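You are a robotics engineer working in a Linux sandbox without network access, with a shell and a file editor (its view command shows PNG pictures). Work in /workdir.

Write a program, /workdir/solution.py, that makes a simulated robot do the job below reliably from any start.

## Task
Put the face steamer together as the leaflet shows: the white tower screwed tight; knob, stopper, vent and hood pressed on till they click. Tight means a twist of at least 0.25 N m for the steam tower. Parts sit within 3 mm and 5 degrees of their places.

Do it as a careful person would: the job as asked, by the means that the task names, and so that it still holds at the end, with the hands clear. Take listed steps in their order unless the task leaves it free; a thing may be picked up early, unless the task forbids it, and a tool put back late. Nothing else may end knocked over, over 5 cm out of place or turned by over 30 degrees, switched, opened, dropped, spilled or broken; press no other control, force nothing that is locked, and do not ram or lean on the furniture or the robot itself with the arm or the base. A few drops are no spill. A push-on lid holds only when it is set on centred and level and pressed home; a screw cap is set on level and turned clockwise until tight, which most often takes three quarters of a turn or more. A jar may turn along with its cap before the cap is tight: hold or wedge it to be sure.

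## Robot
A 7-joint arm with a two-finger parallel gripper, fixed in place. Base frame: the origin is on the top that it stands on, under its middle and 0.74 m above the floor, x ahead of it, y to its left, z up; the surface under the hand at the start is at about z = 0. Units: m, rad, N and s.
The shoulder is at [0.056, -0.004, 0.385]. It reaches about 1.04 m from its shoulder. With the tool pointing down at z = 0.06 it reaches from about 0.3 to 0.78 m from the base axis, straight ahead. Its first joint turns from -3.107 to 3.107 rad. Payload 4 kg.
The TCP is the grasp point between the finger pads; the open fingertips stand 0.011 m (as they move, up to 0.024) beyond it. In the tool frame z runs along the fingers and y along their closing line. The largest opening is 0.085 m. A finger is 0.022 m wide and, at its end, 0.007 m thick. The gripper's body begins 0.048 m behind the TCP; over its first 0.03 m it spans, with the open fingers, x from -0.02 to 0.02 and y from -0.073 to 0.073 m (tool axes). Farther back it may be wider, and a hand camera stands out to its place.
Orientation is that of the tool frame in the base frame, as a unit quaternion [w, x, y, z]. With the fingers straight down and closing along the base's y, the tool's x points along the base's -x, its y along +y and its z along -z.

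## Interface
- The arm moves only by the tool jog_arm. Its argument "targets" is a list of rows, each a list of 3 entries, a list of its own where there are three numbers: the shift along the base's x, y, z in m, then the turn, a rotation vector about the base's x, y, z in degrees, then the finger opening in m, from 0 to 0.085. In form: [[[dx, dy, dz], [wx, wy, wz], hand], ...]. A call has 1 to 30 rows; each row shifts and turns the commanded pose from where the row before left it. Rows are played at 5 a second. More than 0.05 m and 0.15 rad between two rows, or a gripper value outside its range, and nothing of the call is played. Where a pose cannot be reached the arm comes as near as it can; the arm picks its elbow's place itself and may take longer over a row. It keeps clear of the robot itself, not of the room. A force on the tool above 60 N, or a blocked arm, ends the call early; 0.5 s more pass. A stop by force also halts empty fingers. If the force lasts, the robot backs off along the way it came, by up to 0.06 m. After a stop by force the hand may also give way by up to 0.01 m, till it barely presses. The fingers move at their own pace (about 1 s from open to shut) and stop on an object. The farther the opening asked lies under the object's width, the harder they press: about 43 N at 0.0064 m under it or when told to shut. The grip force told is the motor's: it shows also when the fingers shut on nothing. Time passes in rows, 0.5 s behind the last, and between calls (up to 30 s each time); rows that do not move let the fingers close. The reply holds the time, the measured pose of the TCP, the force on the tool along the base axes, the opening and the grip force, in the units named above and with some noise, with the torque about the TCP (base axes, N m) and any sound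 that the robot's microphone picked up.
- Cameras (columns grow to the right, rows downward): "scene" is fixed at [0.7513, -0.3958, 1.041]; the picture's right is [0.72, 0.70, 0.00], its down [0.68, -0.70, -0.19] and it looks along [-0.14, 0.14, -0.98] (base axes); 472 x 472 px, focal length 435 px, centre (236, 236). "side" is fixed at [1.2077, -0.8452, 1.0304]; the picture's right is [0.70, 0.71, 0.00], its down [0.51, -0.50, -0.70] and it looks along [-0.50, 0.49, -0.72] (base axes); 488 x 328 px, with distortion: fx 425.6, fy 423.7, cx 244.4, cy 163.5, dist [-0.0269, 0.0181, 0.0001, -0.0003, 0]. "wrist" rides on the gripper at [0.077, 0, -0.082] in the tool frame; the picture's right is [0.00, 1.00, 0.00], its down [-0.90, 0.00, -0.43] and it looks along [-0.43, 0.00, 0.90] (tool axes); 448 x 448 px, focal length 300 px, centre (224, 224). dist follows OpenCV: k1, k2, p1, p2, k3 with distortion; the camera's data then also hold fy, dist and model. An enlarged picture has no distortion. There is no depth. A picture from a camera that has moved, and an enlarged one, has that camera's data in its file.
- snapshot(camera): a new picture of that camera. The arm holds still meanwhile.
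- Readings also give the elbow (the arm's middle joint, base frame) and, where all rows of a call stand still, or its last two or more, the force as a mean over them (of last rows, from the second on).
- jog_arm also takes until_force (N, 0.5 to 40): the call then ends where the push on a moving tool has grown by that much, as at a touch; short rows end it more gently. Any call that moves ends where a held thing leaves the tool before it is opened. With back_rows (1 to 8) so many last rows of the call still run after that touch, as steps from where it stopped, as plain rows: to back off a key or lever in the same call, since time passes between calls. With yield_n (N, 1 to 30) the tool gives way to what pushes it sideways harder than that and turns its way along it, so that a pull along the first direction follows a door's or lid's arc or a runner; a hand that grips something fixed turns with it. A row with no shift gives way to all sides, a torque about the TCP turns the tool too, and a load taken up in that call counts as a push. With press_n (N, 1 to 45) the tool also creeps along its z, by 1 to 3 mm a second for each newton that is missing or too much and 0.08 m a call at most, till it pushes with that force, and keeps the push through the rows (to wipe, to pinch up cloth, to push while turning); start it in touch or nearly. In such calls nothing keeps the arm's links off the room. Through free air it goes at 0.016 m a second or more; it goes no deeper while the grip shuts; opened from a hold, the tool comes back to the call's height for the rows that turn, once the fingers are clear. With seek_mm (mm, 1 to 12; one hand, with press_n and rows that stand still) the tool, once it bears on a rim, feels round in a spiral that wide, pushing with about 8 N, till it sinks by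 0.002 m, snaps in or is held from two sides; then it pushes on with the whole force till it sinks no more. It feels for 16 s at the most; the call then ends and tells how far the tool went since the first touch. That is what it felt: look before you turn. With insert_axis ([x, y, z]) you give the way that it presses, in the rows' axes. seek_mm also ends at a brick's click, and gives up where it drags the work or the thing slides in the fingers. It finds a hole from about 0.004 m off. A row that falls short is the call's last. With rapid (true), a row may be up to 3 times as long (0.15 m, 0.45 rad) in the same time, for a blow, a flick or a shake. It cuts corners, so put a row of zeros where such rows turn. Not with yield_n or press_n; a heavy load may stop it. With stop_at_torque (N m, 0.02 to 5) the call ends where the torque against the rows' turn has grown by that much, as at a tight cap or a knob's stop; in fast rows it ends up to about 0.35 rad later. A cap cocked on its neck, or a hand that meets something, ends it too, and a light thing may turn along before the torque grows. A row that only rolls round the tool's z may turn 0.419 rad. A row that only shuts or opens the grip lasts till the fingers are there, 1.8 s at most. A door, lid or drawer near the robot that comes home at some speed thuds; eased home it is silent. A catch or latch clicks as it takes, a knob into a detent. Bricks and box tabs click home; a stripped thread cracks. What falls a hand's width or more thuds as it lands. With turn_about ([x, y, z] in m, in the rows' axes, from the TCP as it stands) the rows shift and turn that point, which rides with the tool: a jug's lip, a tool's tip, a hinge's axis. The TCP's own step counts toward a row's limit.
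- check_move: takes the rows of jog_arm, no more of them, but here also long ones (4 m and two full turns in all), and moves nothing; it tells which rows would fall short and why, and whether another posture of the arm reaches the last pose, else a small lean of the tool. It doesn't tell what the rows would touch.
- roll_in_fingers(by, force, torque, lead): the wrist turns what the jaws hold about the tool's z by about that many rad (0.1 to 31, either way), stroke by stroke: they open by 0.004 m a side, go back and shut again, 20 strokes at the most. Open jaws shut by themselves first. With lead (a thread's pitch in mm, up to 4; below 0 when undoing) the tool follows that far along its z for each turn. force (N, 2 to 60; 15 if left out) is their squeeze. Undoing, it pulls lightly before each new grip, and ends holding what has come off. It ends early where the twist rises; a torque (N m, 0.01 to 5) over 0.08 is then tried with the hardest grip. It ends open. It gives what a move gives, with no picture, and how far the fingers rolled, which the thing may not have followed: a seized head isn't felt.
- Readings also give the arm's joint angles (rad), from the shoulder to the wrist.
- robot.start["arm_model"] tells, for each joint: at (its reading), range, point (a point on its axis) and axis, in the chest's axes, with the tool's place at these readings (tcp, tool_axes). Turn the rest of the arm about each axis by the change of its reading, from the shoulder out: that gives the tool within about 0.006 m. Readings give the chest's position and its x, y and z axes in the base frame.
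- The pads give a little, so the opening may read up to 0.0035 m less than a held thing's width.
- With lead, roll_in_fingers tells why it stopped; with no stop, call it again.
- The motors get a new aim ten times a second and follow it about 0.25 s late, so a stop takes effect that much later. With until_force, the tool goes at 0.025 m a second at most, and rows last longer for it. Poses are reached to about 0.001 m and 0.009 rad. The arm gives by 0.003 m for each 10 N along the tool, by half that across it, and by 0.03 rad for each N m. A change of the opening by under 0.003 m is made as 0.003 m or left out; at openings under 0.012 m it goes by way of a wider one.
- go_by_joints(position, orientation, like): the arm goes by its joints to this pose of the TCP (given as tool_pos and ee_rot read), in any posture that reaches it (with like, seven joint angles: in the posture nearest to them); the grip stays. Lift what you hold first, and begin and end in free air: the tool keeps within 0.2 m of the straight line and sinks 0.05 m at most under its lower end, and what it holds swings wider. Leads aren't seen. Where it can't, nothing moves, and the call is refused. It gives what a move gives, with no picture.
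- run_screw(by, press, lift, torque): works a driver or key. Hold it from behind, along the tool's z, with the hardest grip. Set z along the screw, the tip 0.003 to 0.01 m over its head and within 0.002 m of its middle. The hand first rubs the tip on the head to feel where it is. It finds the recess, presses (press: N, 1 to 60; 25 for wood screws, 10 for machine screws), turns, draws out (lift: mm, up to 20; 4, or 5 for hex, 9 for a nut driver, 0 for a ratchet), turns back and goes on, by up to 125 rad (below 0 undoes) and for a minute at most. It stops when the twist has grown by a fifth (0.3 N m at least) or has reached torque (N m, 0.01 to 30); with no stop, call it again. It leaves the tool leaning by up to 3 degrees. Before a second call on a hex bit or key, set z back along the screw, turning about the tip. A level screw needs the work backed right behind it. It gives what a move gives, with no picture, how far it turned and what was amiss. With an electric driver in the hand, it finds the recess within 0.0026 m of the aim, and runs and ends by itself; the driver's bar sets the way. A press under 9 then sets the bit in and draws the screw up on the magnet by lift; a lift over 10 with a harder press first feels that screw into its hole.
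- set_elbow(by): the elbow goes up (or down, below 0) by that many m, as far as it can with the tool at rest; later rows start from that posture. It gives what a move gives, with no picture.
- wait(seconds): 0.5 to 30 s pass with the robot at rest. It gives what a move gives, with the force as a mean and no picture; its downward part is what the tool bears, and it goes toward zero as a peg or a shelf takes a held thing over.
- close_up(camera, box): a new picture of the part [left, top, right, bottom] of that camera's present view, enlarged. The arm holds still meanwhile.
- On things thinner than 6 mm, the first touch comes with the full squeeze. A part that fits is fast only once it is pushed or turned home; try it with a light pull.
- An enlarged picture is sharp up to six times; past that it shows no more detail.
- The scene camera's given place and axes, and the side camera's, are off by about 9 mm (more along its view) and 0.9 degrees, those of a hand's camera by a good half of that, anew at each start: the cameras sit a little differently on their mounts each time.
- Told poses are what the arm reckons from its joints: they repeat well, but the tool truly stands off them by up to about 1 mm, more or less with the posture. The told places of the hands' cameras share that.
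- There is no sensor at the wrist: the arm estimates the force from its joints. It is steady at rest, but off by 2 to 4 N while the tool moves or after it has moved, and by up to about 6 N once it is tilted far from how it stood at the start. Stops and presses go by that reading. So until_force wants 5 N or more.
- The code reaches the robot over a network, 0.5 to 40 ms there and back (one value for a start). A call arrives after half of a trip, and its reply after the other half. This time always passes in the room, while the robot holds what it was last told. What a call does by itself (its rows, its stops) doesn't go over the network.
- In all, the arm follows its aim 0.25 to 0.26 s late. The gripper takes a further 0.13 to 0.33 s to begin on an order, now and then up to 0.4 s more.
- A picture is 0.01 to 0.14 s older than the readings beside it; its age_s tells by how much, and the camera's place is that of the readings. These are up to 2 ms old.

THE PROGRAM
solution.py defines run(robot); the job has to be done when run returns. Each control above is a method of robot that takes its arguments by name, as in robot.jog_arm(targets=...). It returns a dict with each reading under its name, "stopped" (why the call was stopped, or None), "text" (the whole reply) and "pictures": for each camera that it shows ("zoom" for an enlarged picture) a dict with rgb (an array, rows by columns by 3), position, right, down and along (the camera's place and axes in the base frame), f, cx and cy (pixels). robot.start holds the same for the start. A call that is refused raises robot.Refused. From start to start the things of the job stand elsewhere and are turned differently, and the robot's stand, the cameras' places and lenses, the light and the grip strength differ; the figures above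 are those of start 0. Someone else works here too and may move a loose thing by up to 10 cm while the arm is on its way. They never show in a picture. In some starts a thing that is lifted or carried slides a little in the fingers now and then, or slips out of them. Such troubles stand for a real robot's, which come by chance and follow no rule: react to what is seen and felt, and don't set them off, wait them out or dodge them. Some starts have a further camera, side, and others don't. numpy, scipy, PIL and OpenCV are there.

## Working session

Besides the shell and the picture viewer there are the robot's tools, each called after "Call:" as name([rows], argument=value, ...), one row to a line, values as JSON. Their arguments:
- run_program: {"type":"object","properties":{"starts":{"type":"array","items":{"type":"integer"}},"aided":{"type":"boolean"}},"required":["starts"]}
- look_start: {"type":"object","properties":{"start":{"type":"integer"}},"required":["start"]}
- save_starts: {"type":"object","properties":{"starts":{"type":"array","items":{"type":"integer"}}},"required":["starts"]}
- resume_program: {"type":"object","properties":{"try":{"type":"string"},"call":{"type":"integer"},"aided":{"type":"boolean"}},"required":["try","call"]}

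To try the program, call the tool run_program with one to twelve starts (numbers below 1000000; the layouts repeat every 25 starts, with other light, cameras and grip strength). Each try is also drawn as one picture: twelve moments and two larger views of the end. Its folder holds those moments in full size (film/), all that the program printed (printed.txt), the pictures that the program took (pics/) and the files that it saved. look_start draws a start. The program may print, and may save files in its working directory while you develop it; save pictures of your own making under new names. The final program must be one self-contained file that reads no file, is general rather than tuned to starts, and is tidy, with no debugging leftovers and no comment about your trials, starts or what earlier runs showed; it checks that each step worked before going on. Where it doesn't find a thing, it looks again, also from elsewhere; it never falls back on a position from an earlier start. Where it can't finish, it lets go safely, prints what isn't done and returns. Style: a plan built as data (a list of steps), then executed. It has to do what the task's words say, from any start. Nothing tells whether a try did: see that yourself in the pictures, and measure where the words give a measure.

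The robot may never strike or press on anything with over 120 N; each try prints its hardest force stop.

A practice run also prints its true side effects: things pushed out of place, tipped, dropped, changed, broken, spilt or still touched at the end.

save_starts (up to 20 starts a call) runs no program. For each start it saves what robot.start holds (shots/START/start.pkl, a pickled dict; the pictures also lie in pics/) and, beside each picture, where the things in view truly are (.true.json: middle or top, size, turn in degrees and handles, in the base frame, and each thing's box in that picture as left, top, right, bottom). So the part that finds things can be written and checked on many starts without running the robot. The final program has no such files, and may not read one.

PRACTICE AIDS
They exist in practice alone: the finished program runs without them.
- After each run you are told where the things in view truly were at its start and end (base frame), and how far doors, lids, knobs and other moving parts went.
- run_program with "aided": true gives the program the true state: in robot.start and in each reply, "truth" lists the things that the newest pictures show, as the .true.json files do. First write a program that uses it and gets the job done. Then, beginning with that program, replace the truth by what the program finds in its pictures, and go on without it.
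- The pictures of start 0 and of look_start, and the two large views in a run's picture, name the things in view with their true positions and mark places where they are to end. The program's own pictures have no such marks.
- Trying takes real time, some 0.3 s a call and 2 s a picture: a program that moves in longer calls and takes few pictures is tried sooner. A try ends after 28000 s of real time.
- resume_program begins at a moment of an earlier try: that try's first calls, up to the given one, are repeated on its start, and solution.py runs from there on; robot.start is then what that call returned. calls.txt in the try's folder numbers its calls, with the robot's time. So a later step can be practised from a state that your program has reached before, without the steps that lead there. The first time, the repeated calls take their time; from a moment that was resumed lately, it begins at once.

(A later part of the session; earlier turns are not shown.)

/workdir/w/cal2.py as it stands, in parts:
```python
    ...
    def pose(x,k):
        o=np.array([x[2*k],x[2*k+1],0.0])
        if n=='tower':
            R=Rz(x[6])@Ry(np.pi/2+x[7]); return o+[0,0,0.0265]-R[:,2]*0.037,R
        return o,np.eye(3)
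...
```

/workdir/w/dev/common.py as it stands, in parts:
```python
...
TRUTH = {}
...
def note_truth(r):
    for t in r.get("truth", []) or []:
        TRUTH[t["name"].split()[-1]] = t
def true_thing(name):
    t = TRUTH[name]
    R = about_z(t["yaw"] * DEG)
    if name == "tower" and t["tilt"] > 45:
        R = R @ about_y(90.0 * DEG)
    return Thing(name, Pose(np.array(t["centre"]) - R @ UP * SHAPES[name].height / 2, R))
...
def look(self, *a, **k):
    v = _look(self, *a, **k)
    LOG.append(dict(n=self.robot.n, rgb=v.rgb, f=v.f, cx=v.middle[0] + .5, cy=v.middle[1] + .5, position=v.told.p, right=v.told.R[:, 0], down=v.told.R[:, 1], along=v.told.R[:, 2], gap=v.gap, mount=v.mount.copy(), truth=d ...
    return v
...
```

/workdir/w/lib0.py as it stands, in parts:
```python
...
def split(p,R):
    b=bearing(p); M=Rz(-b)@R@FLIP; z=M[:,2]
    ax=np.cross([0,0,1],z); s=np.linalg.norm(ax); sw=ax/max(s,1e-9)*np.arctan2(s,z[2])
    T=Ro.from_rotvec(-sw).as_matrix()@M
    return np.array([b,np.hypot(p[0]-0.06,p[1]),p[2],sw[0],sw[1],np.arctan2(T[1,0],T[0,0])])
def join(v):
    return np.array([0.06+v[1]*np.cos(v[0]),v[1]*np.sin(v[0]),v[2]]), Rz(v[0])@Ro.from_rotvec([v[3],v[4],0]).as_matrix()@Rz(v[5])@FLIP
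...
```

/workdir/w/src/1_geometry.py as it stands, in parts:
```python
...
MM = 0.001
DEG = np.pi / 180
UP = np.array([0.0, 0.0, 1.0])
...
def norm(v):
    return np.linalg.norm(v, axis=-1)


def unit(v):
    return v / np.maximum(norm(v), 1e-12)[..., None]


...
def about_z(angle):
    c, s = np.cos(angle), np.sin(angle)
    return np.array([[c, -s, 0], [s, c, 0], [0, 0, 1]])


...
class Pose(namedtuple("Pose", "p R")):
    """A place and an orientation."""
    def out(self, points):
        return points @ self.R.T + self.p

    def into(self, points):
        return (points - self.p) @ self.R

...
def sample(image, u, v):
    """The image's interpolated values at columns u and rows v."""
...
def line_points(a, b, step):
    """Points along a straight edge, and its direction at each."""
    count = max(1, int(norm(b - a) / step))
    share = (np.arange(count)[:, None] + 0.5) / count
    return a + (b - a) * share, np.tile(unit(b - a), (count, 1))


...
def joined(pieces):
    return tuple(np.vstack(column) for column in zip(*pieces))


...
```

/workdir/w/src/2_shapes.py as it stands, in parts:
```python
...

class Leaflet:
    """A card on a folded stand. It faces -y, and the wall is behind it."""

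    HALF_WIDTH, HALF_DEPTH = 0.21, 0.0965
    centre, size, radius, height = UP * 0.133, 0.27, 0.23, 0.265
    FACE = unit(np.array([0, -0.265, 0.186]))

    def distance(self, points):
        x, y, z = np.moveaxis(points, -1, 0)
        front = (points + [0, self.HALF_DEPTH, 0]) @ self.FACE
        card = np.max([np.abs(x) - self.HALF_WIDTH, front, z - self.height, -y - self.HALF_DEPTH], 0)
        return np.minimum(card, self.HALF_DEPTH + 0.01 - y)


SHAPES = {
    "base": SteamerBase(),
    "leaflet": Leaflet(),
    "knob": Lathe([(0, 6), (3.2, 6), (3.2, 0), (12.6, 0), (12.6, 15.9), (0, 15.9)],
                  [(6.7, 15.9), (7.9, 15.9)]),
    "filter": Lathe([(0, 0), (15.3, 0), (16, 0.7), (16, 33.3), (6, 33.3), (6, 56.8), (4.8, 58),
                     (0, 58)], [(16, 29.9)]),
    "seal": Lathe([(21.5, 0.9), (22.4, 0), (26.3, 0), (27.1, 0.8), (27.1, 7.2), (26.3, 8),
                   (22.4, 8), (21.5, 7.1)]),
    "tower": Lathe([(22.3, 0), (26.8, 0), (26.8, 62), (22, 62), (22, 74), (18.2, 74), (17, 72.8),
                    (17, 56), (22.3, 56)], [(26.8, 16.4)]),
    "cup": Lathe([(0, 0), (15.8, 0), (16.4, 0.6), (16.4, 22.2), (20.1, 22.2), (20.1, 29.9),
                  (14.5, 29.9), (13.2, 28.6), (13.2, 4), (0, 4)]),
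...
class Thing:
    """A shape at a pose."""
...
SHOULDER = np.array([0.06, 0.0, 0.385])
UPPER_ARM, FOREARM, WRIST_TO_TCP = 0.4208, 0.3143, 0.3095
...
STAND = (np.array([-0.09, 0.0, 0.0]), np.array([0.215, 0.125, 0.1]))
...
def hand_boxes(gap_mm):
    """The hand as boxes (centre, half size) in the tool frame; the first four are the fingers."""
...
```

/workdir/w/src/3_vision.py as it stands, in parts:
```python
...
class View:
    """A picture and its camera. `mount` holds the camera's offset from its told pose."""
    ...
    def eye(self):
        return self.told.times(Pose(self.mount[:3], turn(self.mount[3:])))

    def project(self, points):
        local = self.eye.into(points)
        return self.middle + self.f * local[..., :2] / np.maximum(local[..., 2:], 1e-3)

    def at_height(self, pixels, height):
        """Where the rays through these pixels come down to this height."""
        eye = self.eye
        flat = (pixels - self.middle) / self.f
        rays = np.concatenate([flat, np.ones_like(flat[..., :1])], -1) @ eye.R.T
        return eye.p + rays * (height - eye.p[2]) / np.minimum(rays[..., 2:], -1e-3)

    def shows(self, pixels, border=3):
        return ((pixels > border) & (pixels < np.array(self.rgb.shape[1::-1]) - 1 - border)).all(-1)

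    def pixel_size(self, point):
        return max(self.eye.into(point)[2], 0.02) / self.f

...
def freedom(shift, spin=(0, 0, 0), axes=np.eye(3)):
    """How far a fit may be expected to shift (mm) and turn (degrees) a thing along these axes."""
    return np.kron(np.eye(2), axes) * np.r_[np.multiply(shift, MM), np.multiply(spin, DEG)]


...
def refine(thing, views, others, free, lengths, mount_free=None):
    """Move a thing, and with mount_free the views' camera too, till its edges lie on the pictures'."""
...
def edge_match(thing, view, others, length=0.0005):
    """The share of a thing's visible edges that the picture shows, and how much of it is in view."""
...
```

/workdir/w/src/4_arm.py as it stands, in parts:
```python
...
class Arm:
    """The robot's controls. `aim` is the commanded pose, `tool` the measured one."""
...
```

View /workdir/w/a.png

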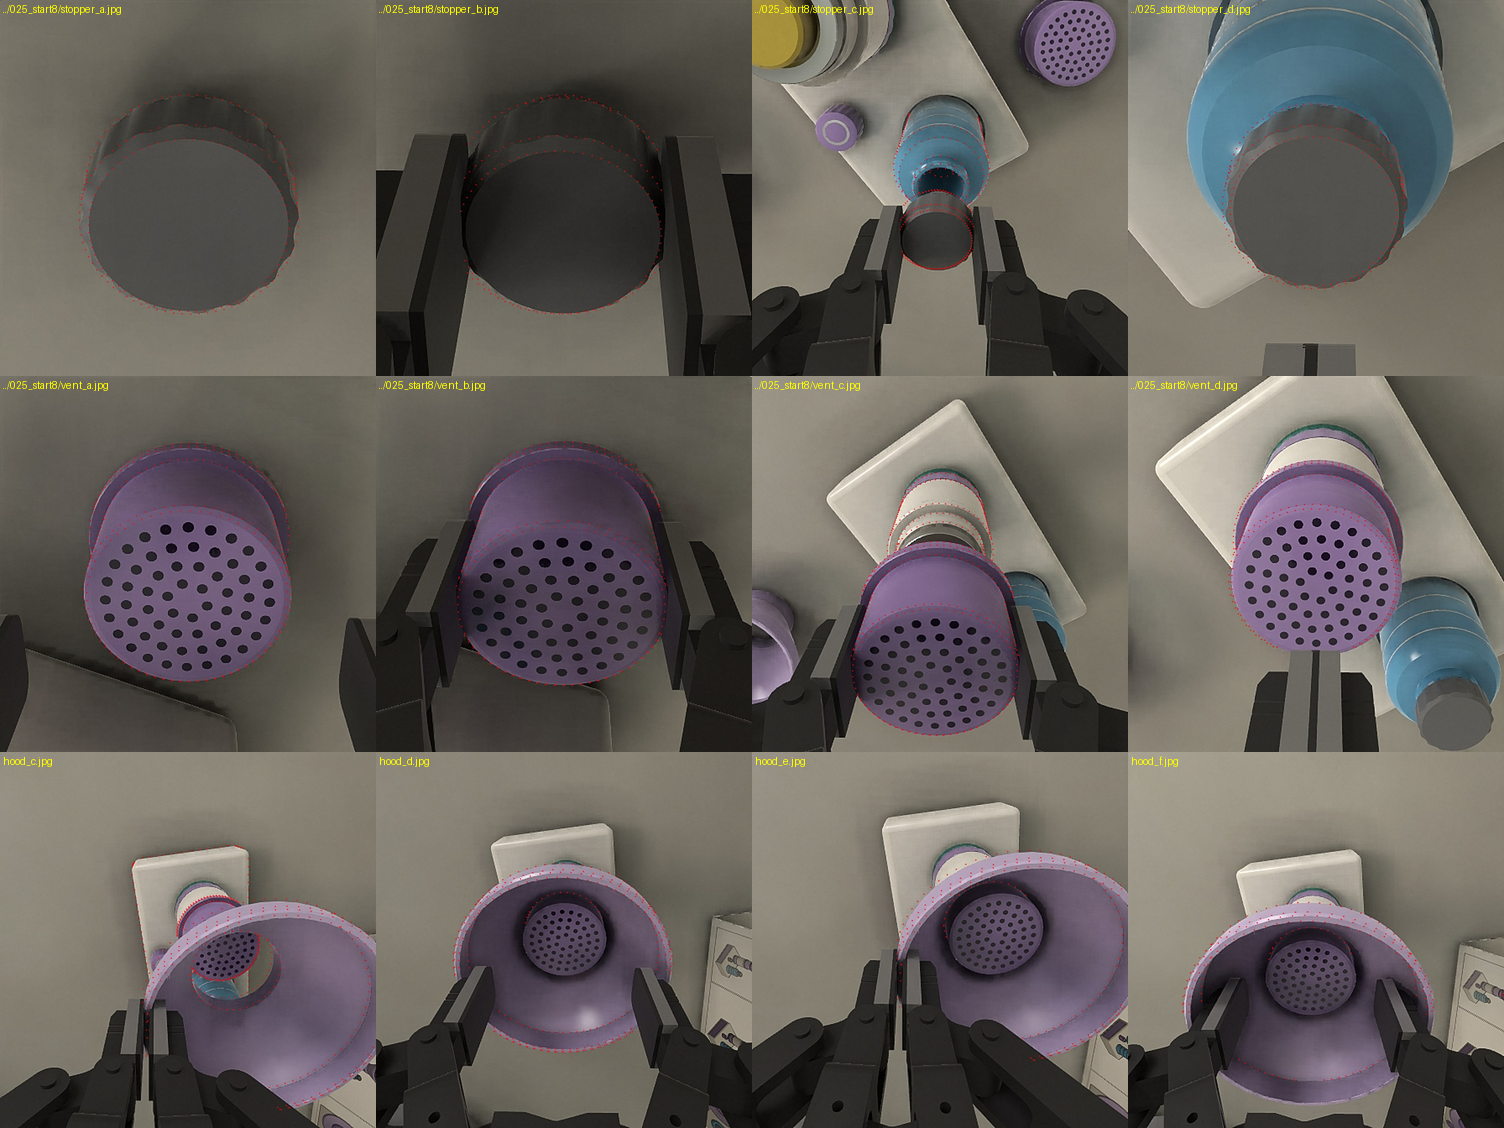

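```bash
cd /workdir; python3 - <<'E'
import cv2,numpy as np,json,glob
ims=[]
for s in range(20):
    im=cv2.imread(glob.glob(f'shots/{s}/pics/*scene.png')[0]); 
    t=json.load(open(glob.glob(f'shots/{s}/pics/*scene*.true.json')[0]))['things']
    names=[x['name'].split()[-1] for x in t]
    miss=[n for n in 'base filter seal cup wick tank knob tower vent hood stopper leaflet'.split() if n not in names]
    c=json.load(open(glob.glob(f'shots/{s}/pics/*scene.json')[0]))
    print(s,im.shape,miss,np.round(c['position'],2),round(c['f']), 'side' if glob.glob(f'shots/{s}/pics/*side.png') else '', [n for n in names if n not in 'base filter seal cup wick tank knob tower vent hood stopper leaflet'.split()])
    im=cv2.resize(im,(380,380),interpolation=cv2.INTER_AREA); cv2.putText(im,str(s),(4,16),0,0.6,(0,255,255),2); ims.append(im)
cv2.imwrite('w/a.png',np.vstack([np.hstack(ims[i:i+5]) for i in range(0,20,5)]))
E
```

```text
0 (472, 472, 3) ['leaflet'] [ 0.75 -0.4   1.04] 435 side []
1 (472, 472, 3) ['leaflet'] [ 0.51 -0.65  0.99] 534 side []
2 (472, 472, 3) [] [ 0.63 -0.14  1.35] 648 side []
3 (472, 472, 3) [] [ 0.15 -0.81  1.02] 500 side []
4 (472, 472, 3) [] [ 0.37 -0.47  1.13] 500 side []
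5 (472, 472, 3) ['leaflet'] [0.4  0.04 1.04] 438 side []
6 (472, 472, 3) [] [ 0.64 -0.67  1.07] 406 side []
7 (472, 472, 3) ['leaflet'] [ 0.64 -0.19  1.45] 648 side []
8 (472, 472, 3) [] [0.42 0.48 1.06] 401 side []
9 (472, 472, 3) [] [ 0.55 -0.11  1.01] 480 side []
10 (472, 472, 3) [] [ 0.7  -0.38  1.01] 410 side []
11 (472, 472, 3) ['leaflet'] [ 0.84 -0.06  1.07] 442 side []
12 (472, 472, 3) ['leaflet'] [0.36 0.38 1.08] 565 side []
13 (472, 472, 3) ['leaflet'] [ 0.67 -0.55  1.11] 403 side []
14 (472, 472, 3) ['leaflet'] [ 0.72 -0.51  1.06] 423 side []
15 (472, 472, 3) ['leaflet'] [ 0.47 -0.73  1.39] 648 side []
16 (472, 472, 3) [] [ 0.43 -0.41  1.07] 456 side []
17 (472, 472, 3) ['leaflet'] [0.69 0.01 1.05] 452 side ['cap']
18 (472, 472, 3) ['leaflet'] [-0.09 -0.74  1.  ] 532 side []
19 (472, 472, 3) ['leaflet'] [ 0.42 -0.22  1.11] 347 side []
```

View /workdir/w/a.png

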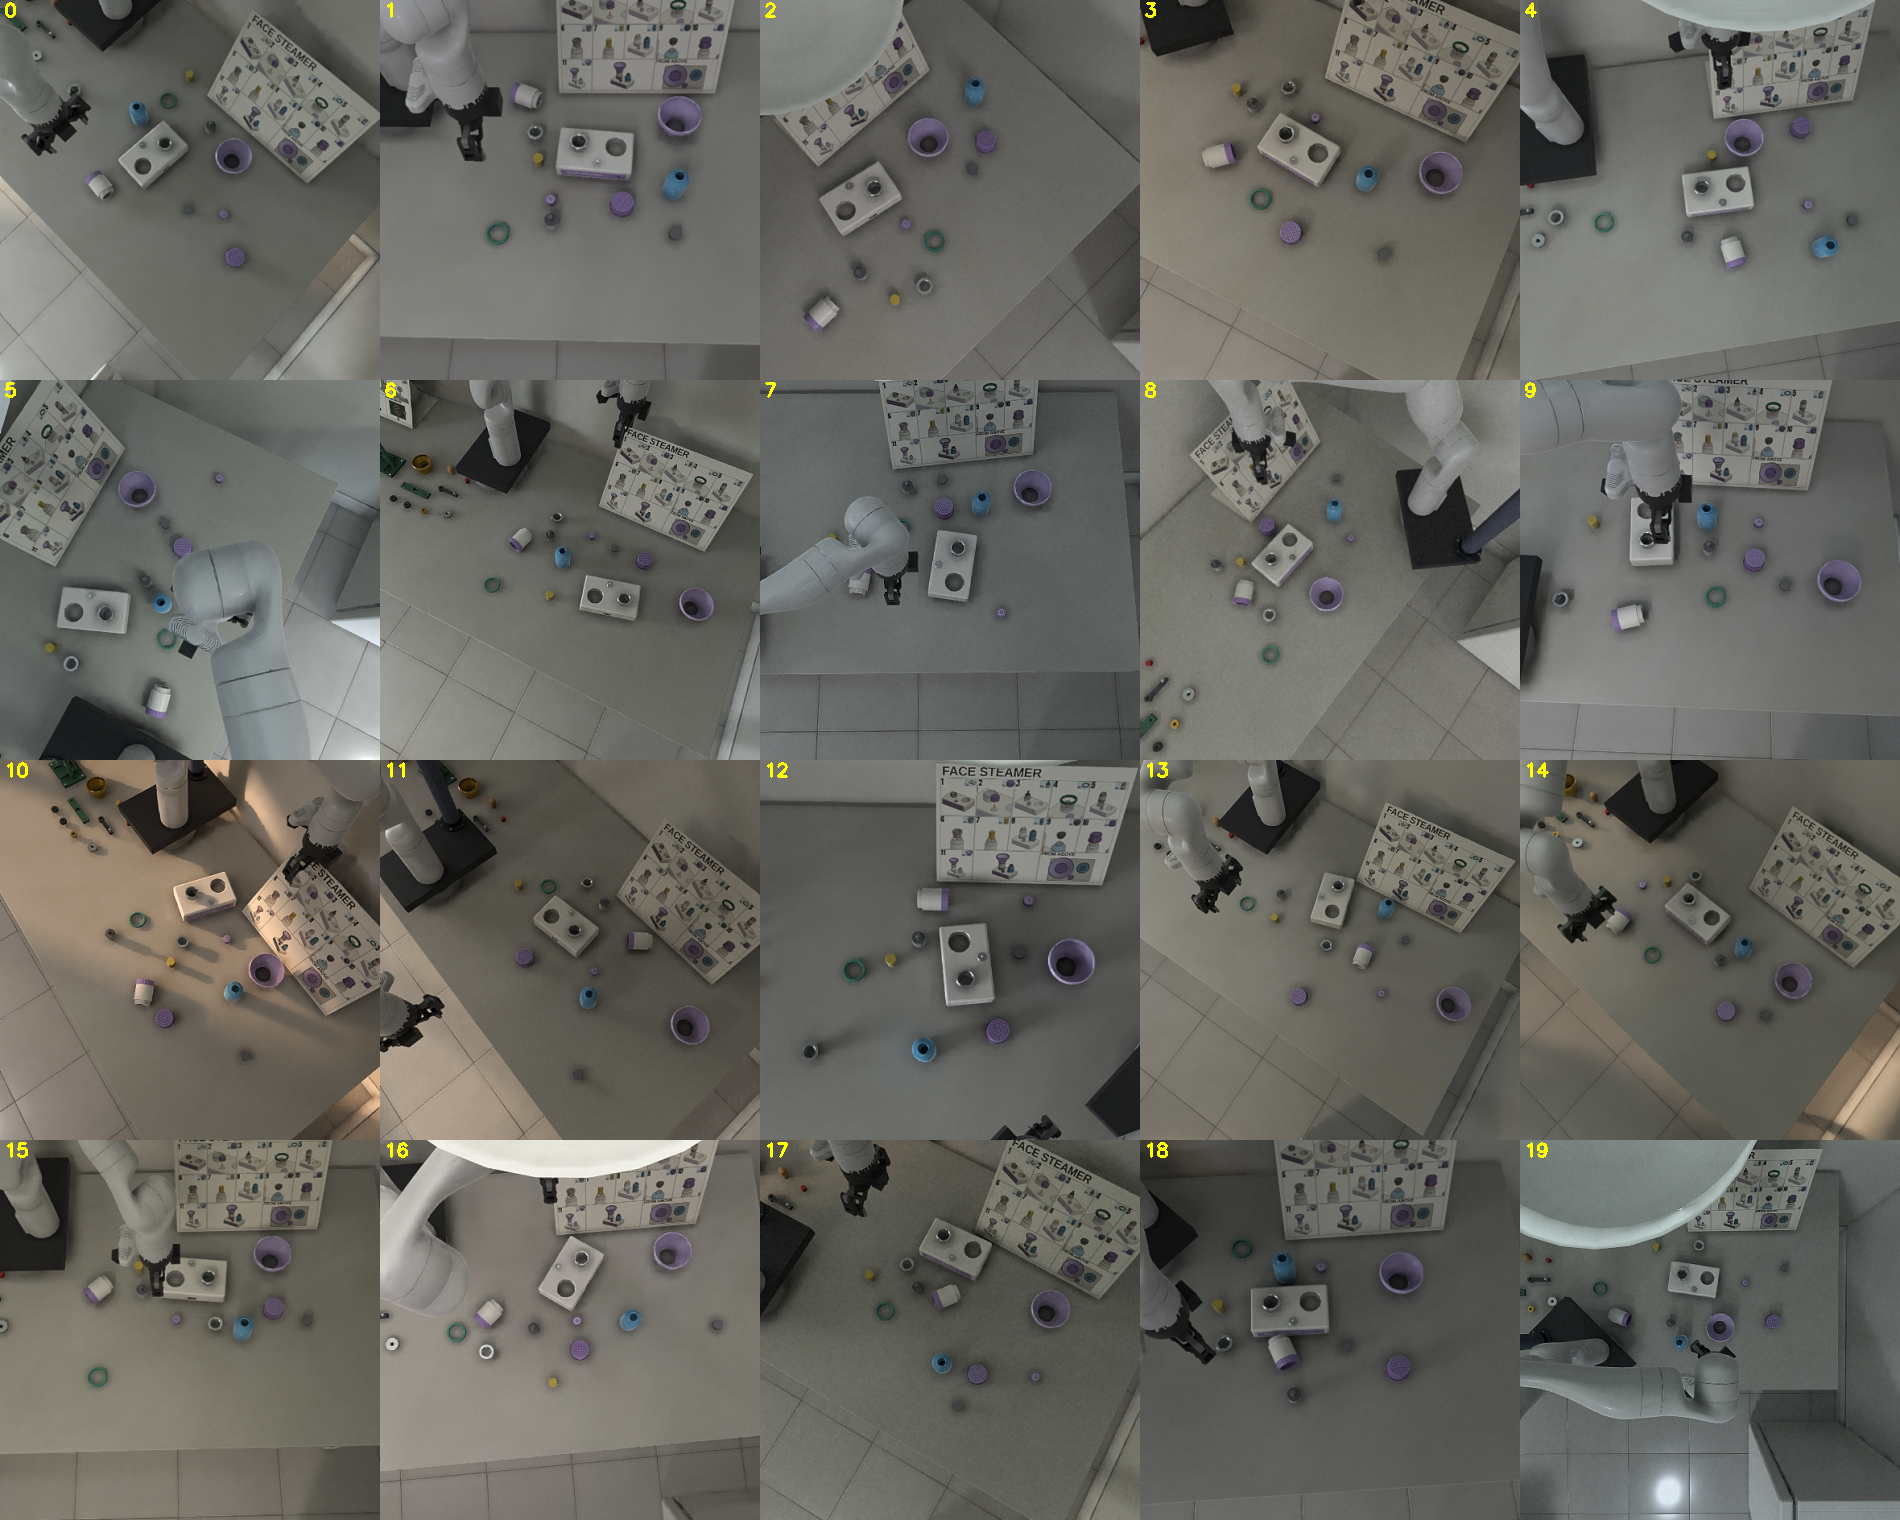

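```bash
cd /workdir; cat > w/data.py <<'E'
import sys, glob, json, pickle
exec(''.join(open(p).read() for p in sorted(glob.glob('/workdir/w/src/*.py'))))
exec(open('/workdir/w/dev/common.py').read())
def load(s):
    st = pickle.load(open(f'/workdir/shots/{s}/start.pkl', 'rb')); TRUTH.clear()
    for f in glob.glob(f'/workdir/shots/{s}/pics/*.true.json'):
        note_truth({'truth': json.load(open(f))['things']})
    return st
E
cat > w/t1.py <<'E'
exec(open('/workdir/w/data.py').read())
for s in range(20):
    st = load(s)
    L = true_thing('leaflet') if 'leaflet' in TRUTH else None
    b = true_thing('base'); v = View(st['pictures']['scene'], np.zeros(6)); c = v.at_height(v.middle, 0)
    if L: print(s, 'robot', L.pose.into(np.zeros(3)).round(2), 'tcp', L.pose.into(np.array(st['tool_pos'])).round(2), 'base', L.pose.into(b.pose.p).round(2), 'aim', L.pose.into(c).round(2), TRUTH['leaflet']['size'], 'q7', st['joint angles'][6])
    else: print(s, list(TRUTH))
E
python3 w/t1.py; cat shots/0/pics/*scene*.true.json | python3 -c "import json,sys; print([t['name'] for t in json.load(sys.stdin)['things']])"
```

```text
0 ['base', 'filter', 'seal', 'cup', 'wick', 'tank', 'knob', 'tower', 'vent', 'hood', 'stopper']
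1 ['base', 'filter', 'seal', 'cup', 'wick', 'tank', 'knob', 'tower', 'vent', 'hood', 'stopper']
2 robot [-0.61 -0.1  -0.  ] tcp [-0.07  0.01  0.3 ] base [-0.19 -0.25 -0.  ] aim [-0.   -0.37 -0.  ] [0.42, 0.193, 0.265] q7 2.225
3 robot [-0.64 -0.11 -0.  ] tcp [-0.2   0.01  0.26] base [-0.17 -0.32 -0.  ] aim [-0.06 -0.38 -0.  ] [0.42, 0.193, 0.265] q7 -2.36
4 robot [-0.67 -0.11 -0.  ] tcp [-0.21 -0.13  0.35] base [-0.23 -0.32 -0.  ] aim [-0.27 -0.31 -0.  ] [0.42, 0.193, 0.265] q7 -2.796
5 ['base', 'filter', 'seal', 'cup', 'wick', 'tank', 'knob', 'tower', 'vent', 'hood', 'stopper']
6 robot [-0.64 -0.12 -0.  ] tcp [-0.19 -0.03  0.31] base [-0.02 -0.42 -0.  ] aim [-0.19 -0.36 -0.  ] [0.42, 0.193, 0.265] q7 2.473
7 ['base', 'filter', 'seal', 'cup', 'wick', 'tank', 'knob', 'tower', 'vent', 'hood', 'stopper']
8 robot [ 0.19 -0.6  -0.  ] tcp [-0.13 -0.16  0.3 ] base [-0.24 -0.27 -0.  ] aim [-0.18 -0.4  -0.  ] [0.42, 0.193, 0.265] q7 -2.658
9 robot [-0.6  -0.59 -0.  ] tcp [-0.14 -0.36  0.32] base [-0.22 -0.26 -0.  ] aim [-0.06 -0.34 -0.  ] [0.42, 0.193, 0.265] q7 2.396
10 robot [-0.64 -0.11 -0.  ] tcp [-0.14 -0.01  0.28] base [-0.32 -0.17 -0.  ] aim [-0.2  -0.32 -0.  ] [0.42, 0.193, 0.265] q7 2.391
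11 ['base', 'filter', 'seal', 'cup', 'wick', 'tank', 'knob', 'tower', 'vent', 'hood', 'stopper']
12 ['base', 'filter', 'seal', 'cup', 'wick', 'tank', 'knob', 'tower', 'vent', 'hood', 'stopper']
13 ['base', 'filter', 'seal', 'cup', 'wick', 'tank', 'knob', 'tower', 'vent', 'hood', 'stopper']
14 ['base', 'filter', 'seal', 'cup', 'wick', 'tank', 'knob', 'tower', 'vent', 'hood', 'stopper']
15 ['base', 'filter', 'seal', 'cup', 'wick', 'tank', 'knob', 'tower', 'vent', 'hood', 'stopper']
16 robot [-0.64 -0.11 -0.  ] tcp [-0.22 -0.11  0.35] base [-0.18 -0.22 -0.  ] aim [-0.2  -0.36 -0.  ] [0.42, 0.193, 0.265] q7 2.131
17 ['base', 'filter', 'seal', 'cup', 'wick', 'tank', 'knob', 'tower', 'vent', 'hood', 'stopper', 'cap']
18 ['base', 'filter', 'seal', 'cup', 'wick', 'tank', 'knob', 'tower', 'vent', 'hood', 'stopper']
19 ['base', 'filter', 'seal', 'cup', 'wick', 'tank', 'knob', 'tower', 'vent', 'hood', 'stopper']
['steamer base', 'scale filter', 'teal boiler seal', 'aroma cup', 'lemon scent wick', 'blue water tank', 'timer knob', 'steam tower', 'purple steam vent', 'steam hood', 'tank stopper']
```

```bash
cd /workdir; cat > w/t1.py <<'E'
exec(open('/workdir/w/data.py').read())
ims=[]
for s,cam in ((6,'scene'),(3,'scene'),(9,'scene'),(10,'scene'),(8,'side'),(2,'side')):
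    st = load(s); L = true_thing('leaflet'); v = View(st['pictures'][cam], np.zeros(6))
    x, t = np.meshgrid(np.arange(-260, 260) * MM, np.arange(374, -50, -1) * MM)
    up = unit(np.array([0, 0.186, 0.265]))
    P = L.pose.out(np.array([0, -0.0965, 0]) + x[..., None] * [1, 0, 0] + t[..., None] * up)
    px = v.project(P); im = sample(v.rgb, px[..., 0], px[..., 1]).copy()
    cv2.rectangle(im, (50, 50), (470, 374), (255, 0, 0), 1); ims.append(im)
cv2.imwrite('w/a.png', np.vstack([np.hstack(ims[:3]), np.hstack(ims[3:])])[..., ::-1])
E
python3 w/t1.py
```

```text
(no output)
```

View /workdir/w/a.png

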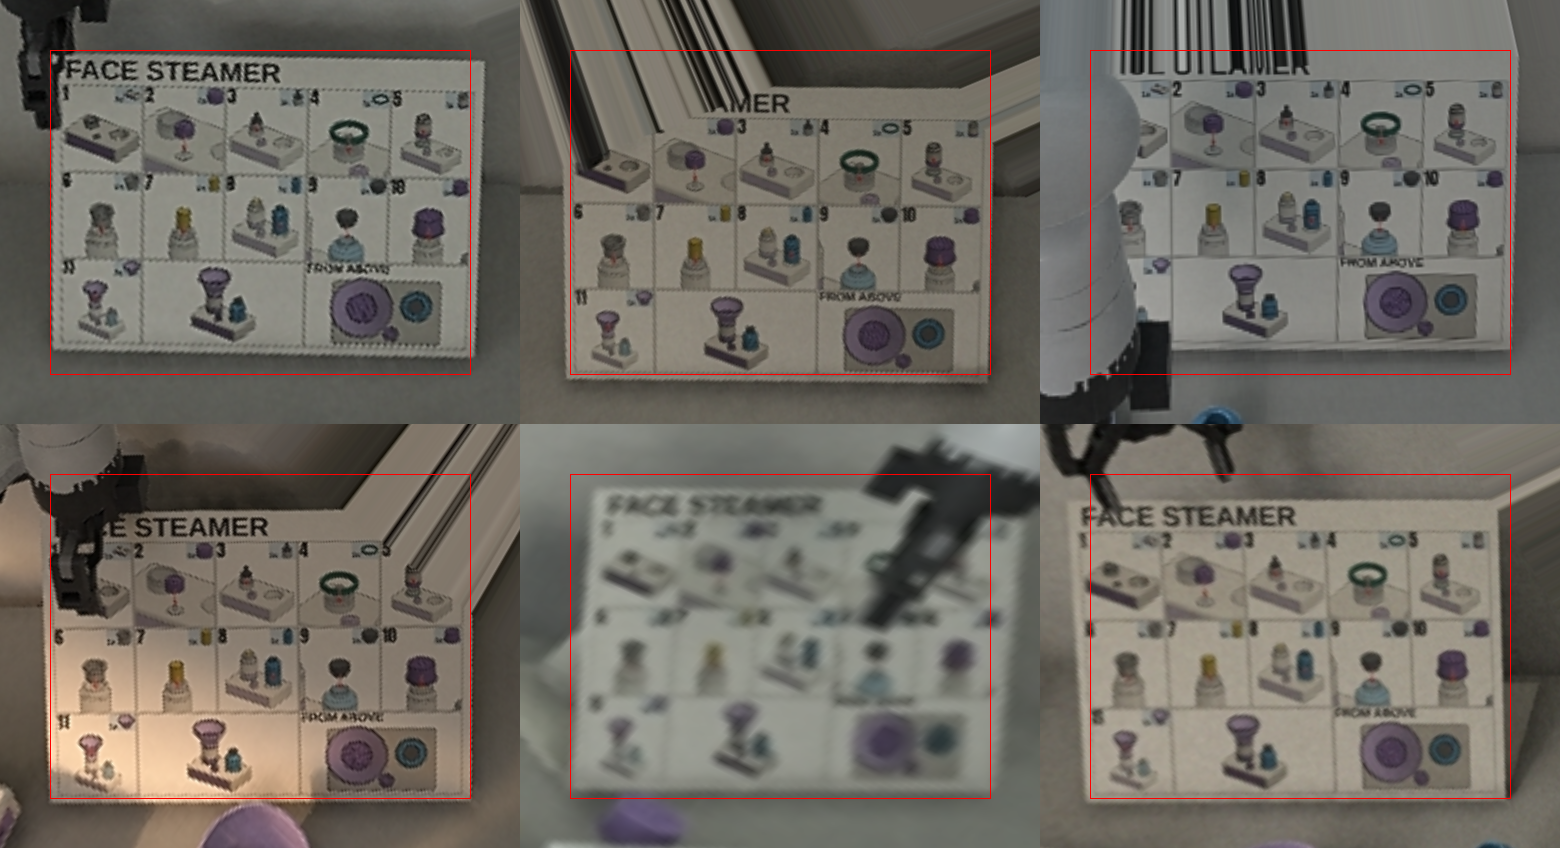

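```bash
cd /workdir; python3 - <<'E'
p='w/src/2_shapes.py'; s=open(p).read()
a=s.index('class Leaflet:'); b=s.index('SHAPES = {')
s=s[:a]+'''class Leaflet:
    """A card on a folded stand. It faces -y, and the wall is behind it."""

    FOOT = np.array([0, -0.0965, 0])
    FACE = np.array([[0.21, 0, 0], unit(np.array([0, 0.186, 0.265])) * 0.297])
    centre, size, radius, height = UP * 0.133, 0.27, 0.23, 0.265

    def __init__(self):
        self.corners = self.on_face(np.array([(-1, 0), (1, 0), (1, 1), (-1, 1)]))
        self.skin = np.vstack([self.corners, self.corners * [1, -1, 0]])

    def on_face(self, shares):
        """Points on the card, from -1 to 1 across it and from 0 to 1 up it."""
        return self.FOOT + shares @ self.FACE

    def distance(self, points):
        x, y, z = np.moveaxis(points, -1, 0)
        front = (points - self.FOOT) @ unit(np.cross(*self.FACE))
        card = np.max([np.abs(x) - self.FACE[0, 0], front, z - self.height, self.FOOT[1] - y], 0)
        return np.minimum(card, 0.01 - self.FOOT[1] - y)

    def outline(self, eye, step):
        return joined([line_points(a, b, step) for a, b in zip(self.corners, np.roll(self.corners, 1, 0))])


'''+s[b:]
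open(p,'w').write(s)
E
cat > w/t2.py <<'E'
exec(open('/workdir/w/data.py').read())
import time
def cover(view, groups):
    mask = np.zeros(view.rgb.shape[:2], np.uint8)
    for points in groups:
        points = points[view.eye.into(points)[:, 2] > 0.02]
        if len(points) > 2:
            cv2.fillConvexPoly(mask, cv2.convexHull(view.project(points).clip(-9999, 9999).astype(np.int32)), 1)
    return mask
CUBE = np.array(list(itertools.product((-1, 1), repeat=3)))
BALL = unit(np.array([p for p in itertools.product((-1, 0, 1), repeat=3) if any(p)], float))
def robot_hulls(arm):
    tool = arm.tool
    chain = [SHOULDER * [1, 1, 0], SHOULDER, np.array(arm.reading['elbow']), tool.p - WRIST_TO_TCP * tool.R[:, 2], tool.p - 0.05 * tool.R[:, 2]]
    hulls = [np.vstack([a + BALL * 0.085, b + BALL * 0.085]) for a, b in zip(chain, chain[1:])]
    hulls += [tool.out(c + (h + 0.015) * CUBE) for c, h in hand_boxes(round(arm.gap / MM))]
    return hulls + [STAND[0] + CUBE * (STAND[1] + 0.015)]
def detail(view):
    light = np.log(view.rgb.astype(np.float32) + 20)
    band = norm(cv2.GaussianBlur(light, (0, 0), 1) - cv2.GaussianBlur(light, (0, 0), 2.5))
    noise = max(0.03, 4 * np.median(band))
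    return band ** 2 / (band ** 2 + noise ** 2)
def find_leaflet(view, covered):
    shape = SHAPES['leaflet']; centre = view.at_height(view.middle, 0)
    px = view.pixel_size(centre)
    k = int(0.035 / px) | 1
    printed = cv2.morphologyEx(cv2.GaussianBlur(detail(view), (0, 0), 1), cv2.MORPH_CLOSE, cv2.getStructuringElement(cv2.MORPH_ELLIPSE, (k, k)))
    printed = cv2.GaussianBlur((printed - 0.4) * (1 - covered), (0, 0), 0.008 / px)
    broad = cv2.GaussianBlur(printed, (0, 0), 0.07 / px, borderType=cv2.BORDER_CONSTANT)
    seed = view.at_height(np.array(np.unravel_index(broad.argmax(), broad.shape)[::-1]), 0.1) * [1, 1, 0]
    shares = np.array(list(itertools.product(np.linspace(-1.08, 1.08, 13), np.linspace(-0.07, 1.07, 9))))
    inside = (np.abs(shares - [0, 0.5]) < [1, 0.5]).all(1)
    line = np.arange(-0.24, 0.25, 0.02)
    places = seed + np.stack(np.meshgrid(line, line, 0), -1).reshape(-1, 3)
    res = []
    for yaw in np.arange(0, 360, 5) * DEG:
        R = about_z(yaw)
        pixels = view.project(places[:, None] + shape.on_face(shares) @ R.T)
        sc = (sample(printed, pixels[..., 0], pixels[..., 1]) * view.shows(pixels) * np.where(inside, 1, -1)).mean(1)
        sc[((centre - places) @ R)[:, 1] > -0.1] = -1
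        res.append((sc.max(), Pose(places[sc.argmax()], R)))
    res.sort(key=lambda r: -r[0])
    return res, printed
ims = []
for s in range(20):
    st = load(s); arm = Arm(type('R', (), dict(start=st)))
    v = View(st['pictures']['scene'], np.zeros(6)); t0 = time.time()
    cov = cover(v, robot_hulls(arm))
    res, pr = find_leaflet(v, cov)
    L = Thing('leaflet', res[0][1]); im = v.rgb.copy(); im[cov > 0] //= 2
    cv2.polylines(im, [v.project(L.pose.out(L.shape.corners)).astype(np.int32)], True, (255, 0, 0))
    refine(L, [v], [], freedom((20, 20, 0), (0, 0, 5)), (0.008, 0.008, 0.004, 0.004, 0.002, 0.002))
    cv2.polylines(im, [v.project(L.pose.out(L.shape.corners)).astype(np.int32)], True, (0, 255, 0))
    print(s, np.round([r[0] for r in res[:2]], 2), np.round(edge_match(L, v, [], 0.002), 2), round(time.time() - t0, 1), 'robot', L.pose.into(np.zeros(3)).round(2), 'tcp', L.pose.into(arm.tool.p).round(2), (true_thing('leaflet').pose.into(L.pose.p) * 1000).round() if 'leaflet' in TRUTH else '')
    ims.append(cv2.resize(im, (380, 380), interpolation=cv2.INTER_AREA))
cv2.imwrite('w/a.png', np.vstack([np.hstack(ims[i:i+5]) for i in range(0, 20, 5)])[..., ::-1])
E
python3 w/t2.py
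```

```text
0 [0.31 0.31] [0.9  0.25] 0.3 robot [-0.64 -0.1  -0.  ] tcp [-0.27 -0.49  0.32] 
1 [0.27 0.27] [0.82 0.16] 0.3 robot [-0.68 -0.1  -0.  ] tcp [-0.36 -0.39  0.31] 
2 [0.19 0.19] [0.27 0.25] 0.3 robot [-0.08  0.44 -0.  ] tcp [ 0.16 -0.05  0.31] [-164. -134.   -0.]
3 [0.28 0.27] [0.7  0.19] 0.4 robot [-0.64 -0.1   0.  ] tcp [-0.2   0.02  0.26] [ -3. -12.  -1.]
4 [0.23 0.23] [0.44 0.26] 0.3 robot [-0.65 -0.12 -0.  ] tcp [-0.19 -0.12  0.35] [-14. -20.  -0.]
5 [0.26 0.26] [0.48 0.2 ] 0.3 robot [-0.55 -0.6   0.  ] tcp [-0.09 -0.54  0.36] 
6 [0.28 0.28] [0.69 0.26] 0.4 robot [-0.65 -0.15 -0.  ] tcp [-0.2  -0.05  0.31] [ 8. 24. -0.]
7 [0.26 0.26] [0.59 0.17] 0.3 robot [-0.73 -0.5  -0.  ] tcp [-0.2  -0.48  0.36] 
8 [0.14 0.13] [0.28 0.26] 0.3 robot [-0.37 -0.5   0.  ] tcp [-0.05 -0.06  0.3 ] [-180.  -98.   -1.]
9 [0.26 0.25] [0.4  0.21] 0.3 robot [-0.58 -0.63 -0.  ] tcp [-0.13 -0.38  0.32] [ 7. 18. -0.]
10 [0.24 0.24] [0.72 0.22] 0.4 robot [-0.65 -0.08 -0.  ] tcp [-0.14  0.01  0.28] [-1. -8. -0.]
11 [0.28 0.28] [0.71 0.22] 0.3 robot [-0.72 -0.5   0.  ] tcp [-0.2  -0.77  0.29] 
12 [0.3 0.3] [0.72 0.24] 0.3 robot [ 0.36 -0.53  0.  ] tcp [-0.05 -0.67  0.27] 
13 [0.29 0.28] [0.85 0.26] 0.3 robot [-0.65 -0.03 -0.  ] tcp [-0.44 -0.44  0.34] 
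14 [0.29 0.29] [0.6  0.23] 0.3 robot [-0.66 -0.08  0.  ] tcp [-0.36 -0.53  0.26] 
15 [0.3  0.28] [0.85 0.17] 0.3 robot [-0.65 -0.1   0.  ] tcp [-0.26 -0.35  0.27] 
16 [0.22 0.22] [0.19 0.25] 0.3 robot [-0.64  0.09 -0.  ] tcp [-0.23 -0.    0.35] [  6. -65.  -0.]
17 [0.2 0.2] [0.78 0.21] 0.4 robot [-0.72 -0.57 -0.  ] tcp [-0.41 -0.26  0.28] 
18 [0.25 0.25] [0.85 0.16] 0.4 robot [-0.59 -0.1  -0.  ] tcp [-0.35 -0.46  0.31] 
19 [0.23 0.23] [0.49 0.26] 0.3 robot [-0.61 -0.6   0.  ] tcp [-0.15 -0.56  0.36] 
```

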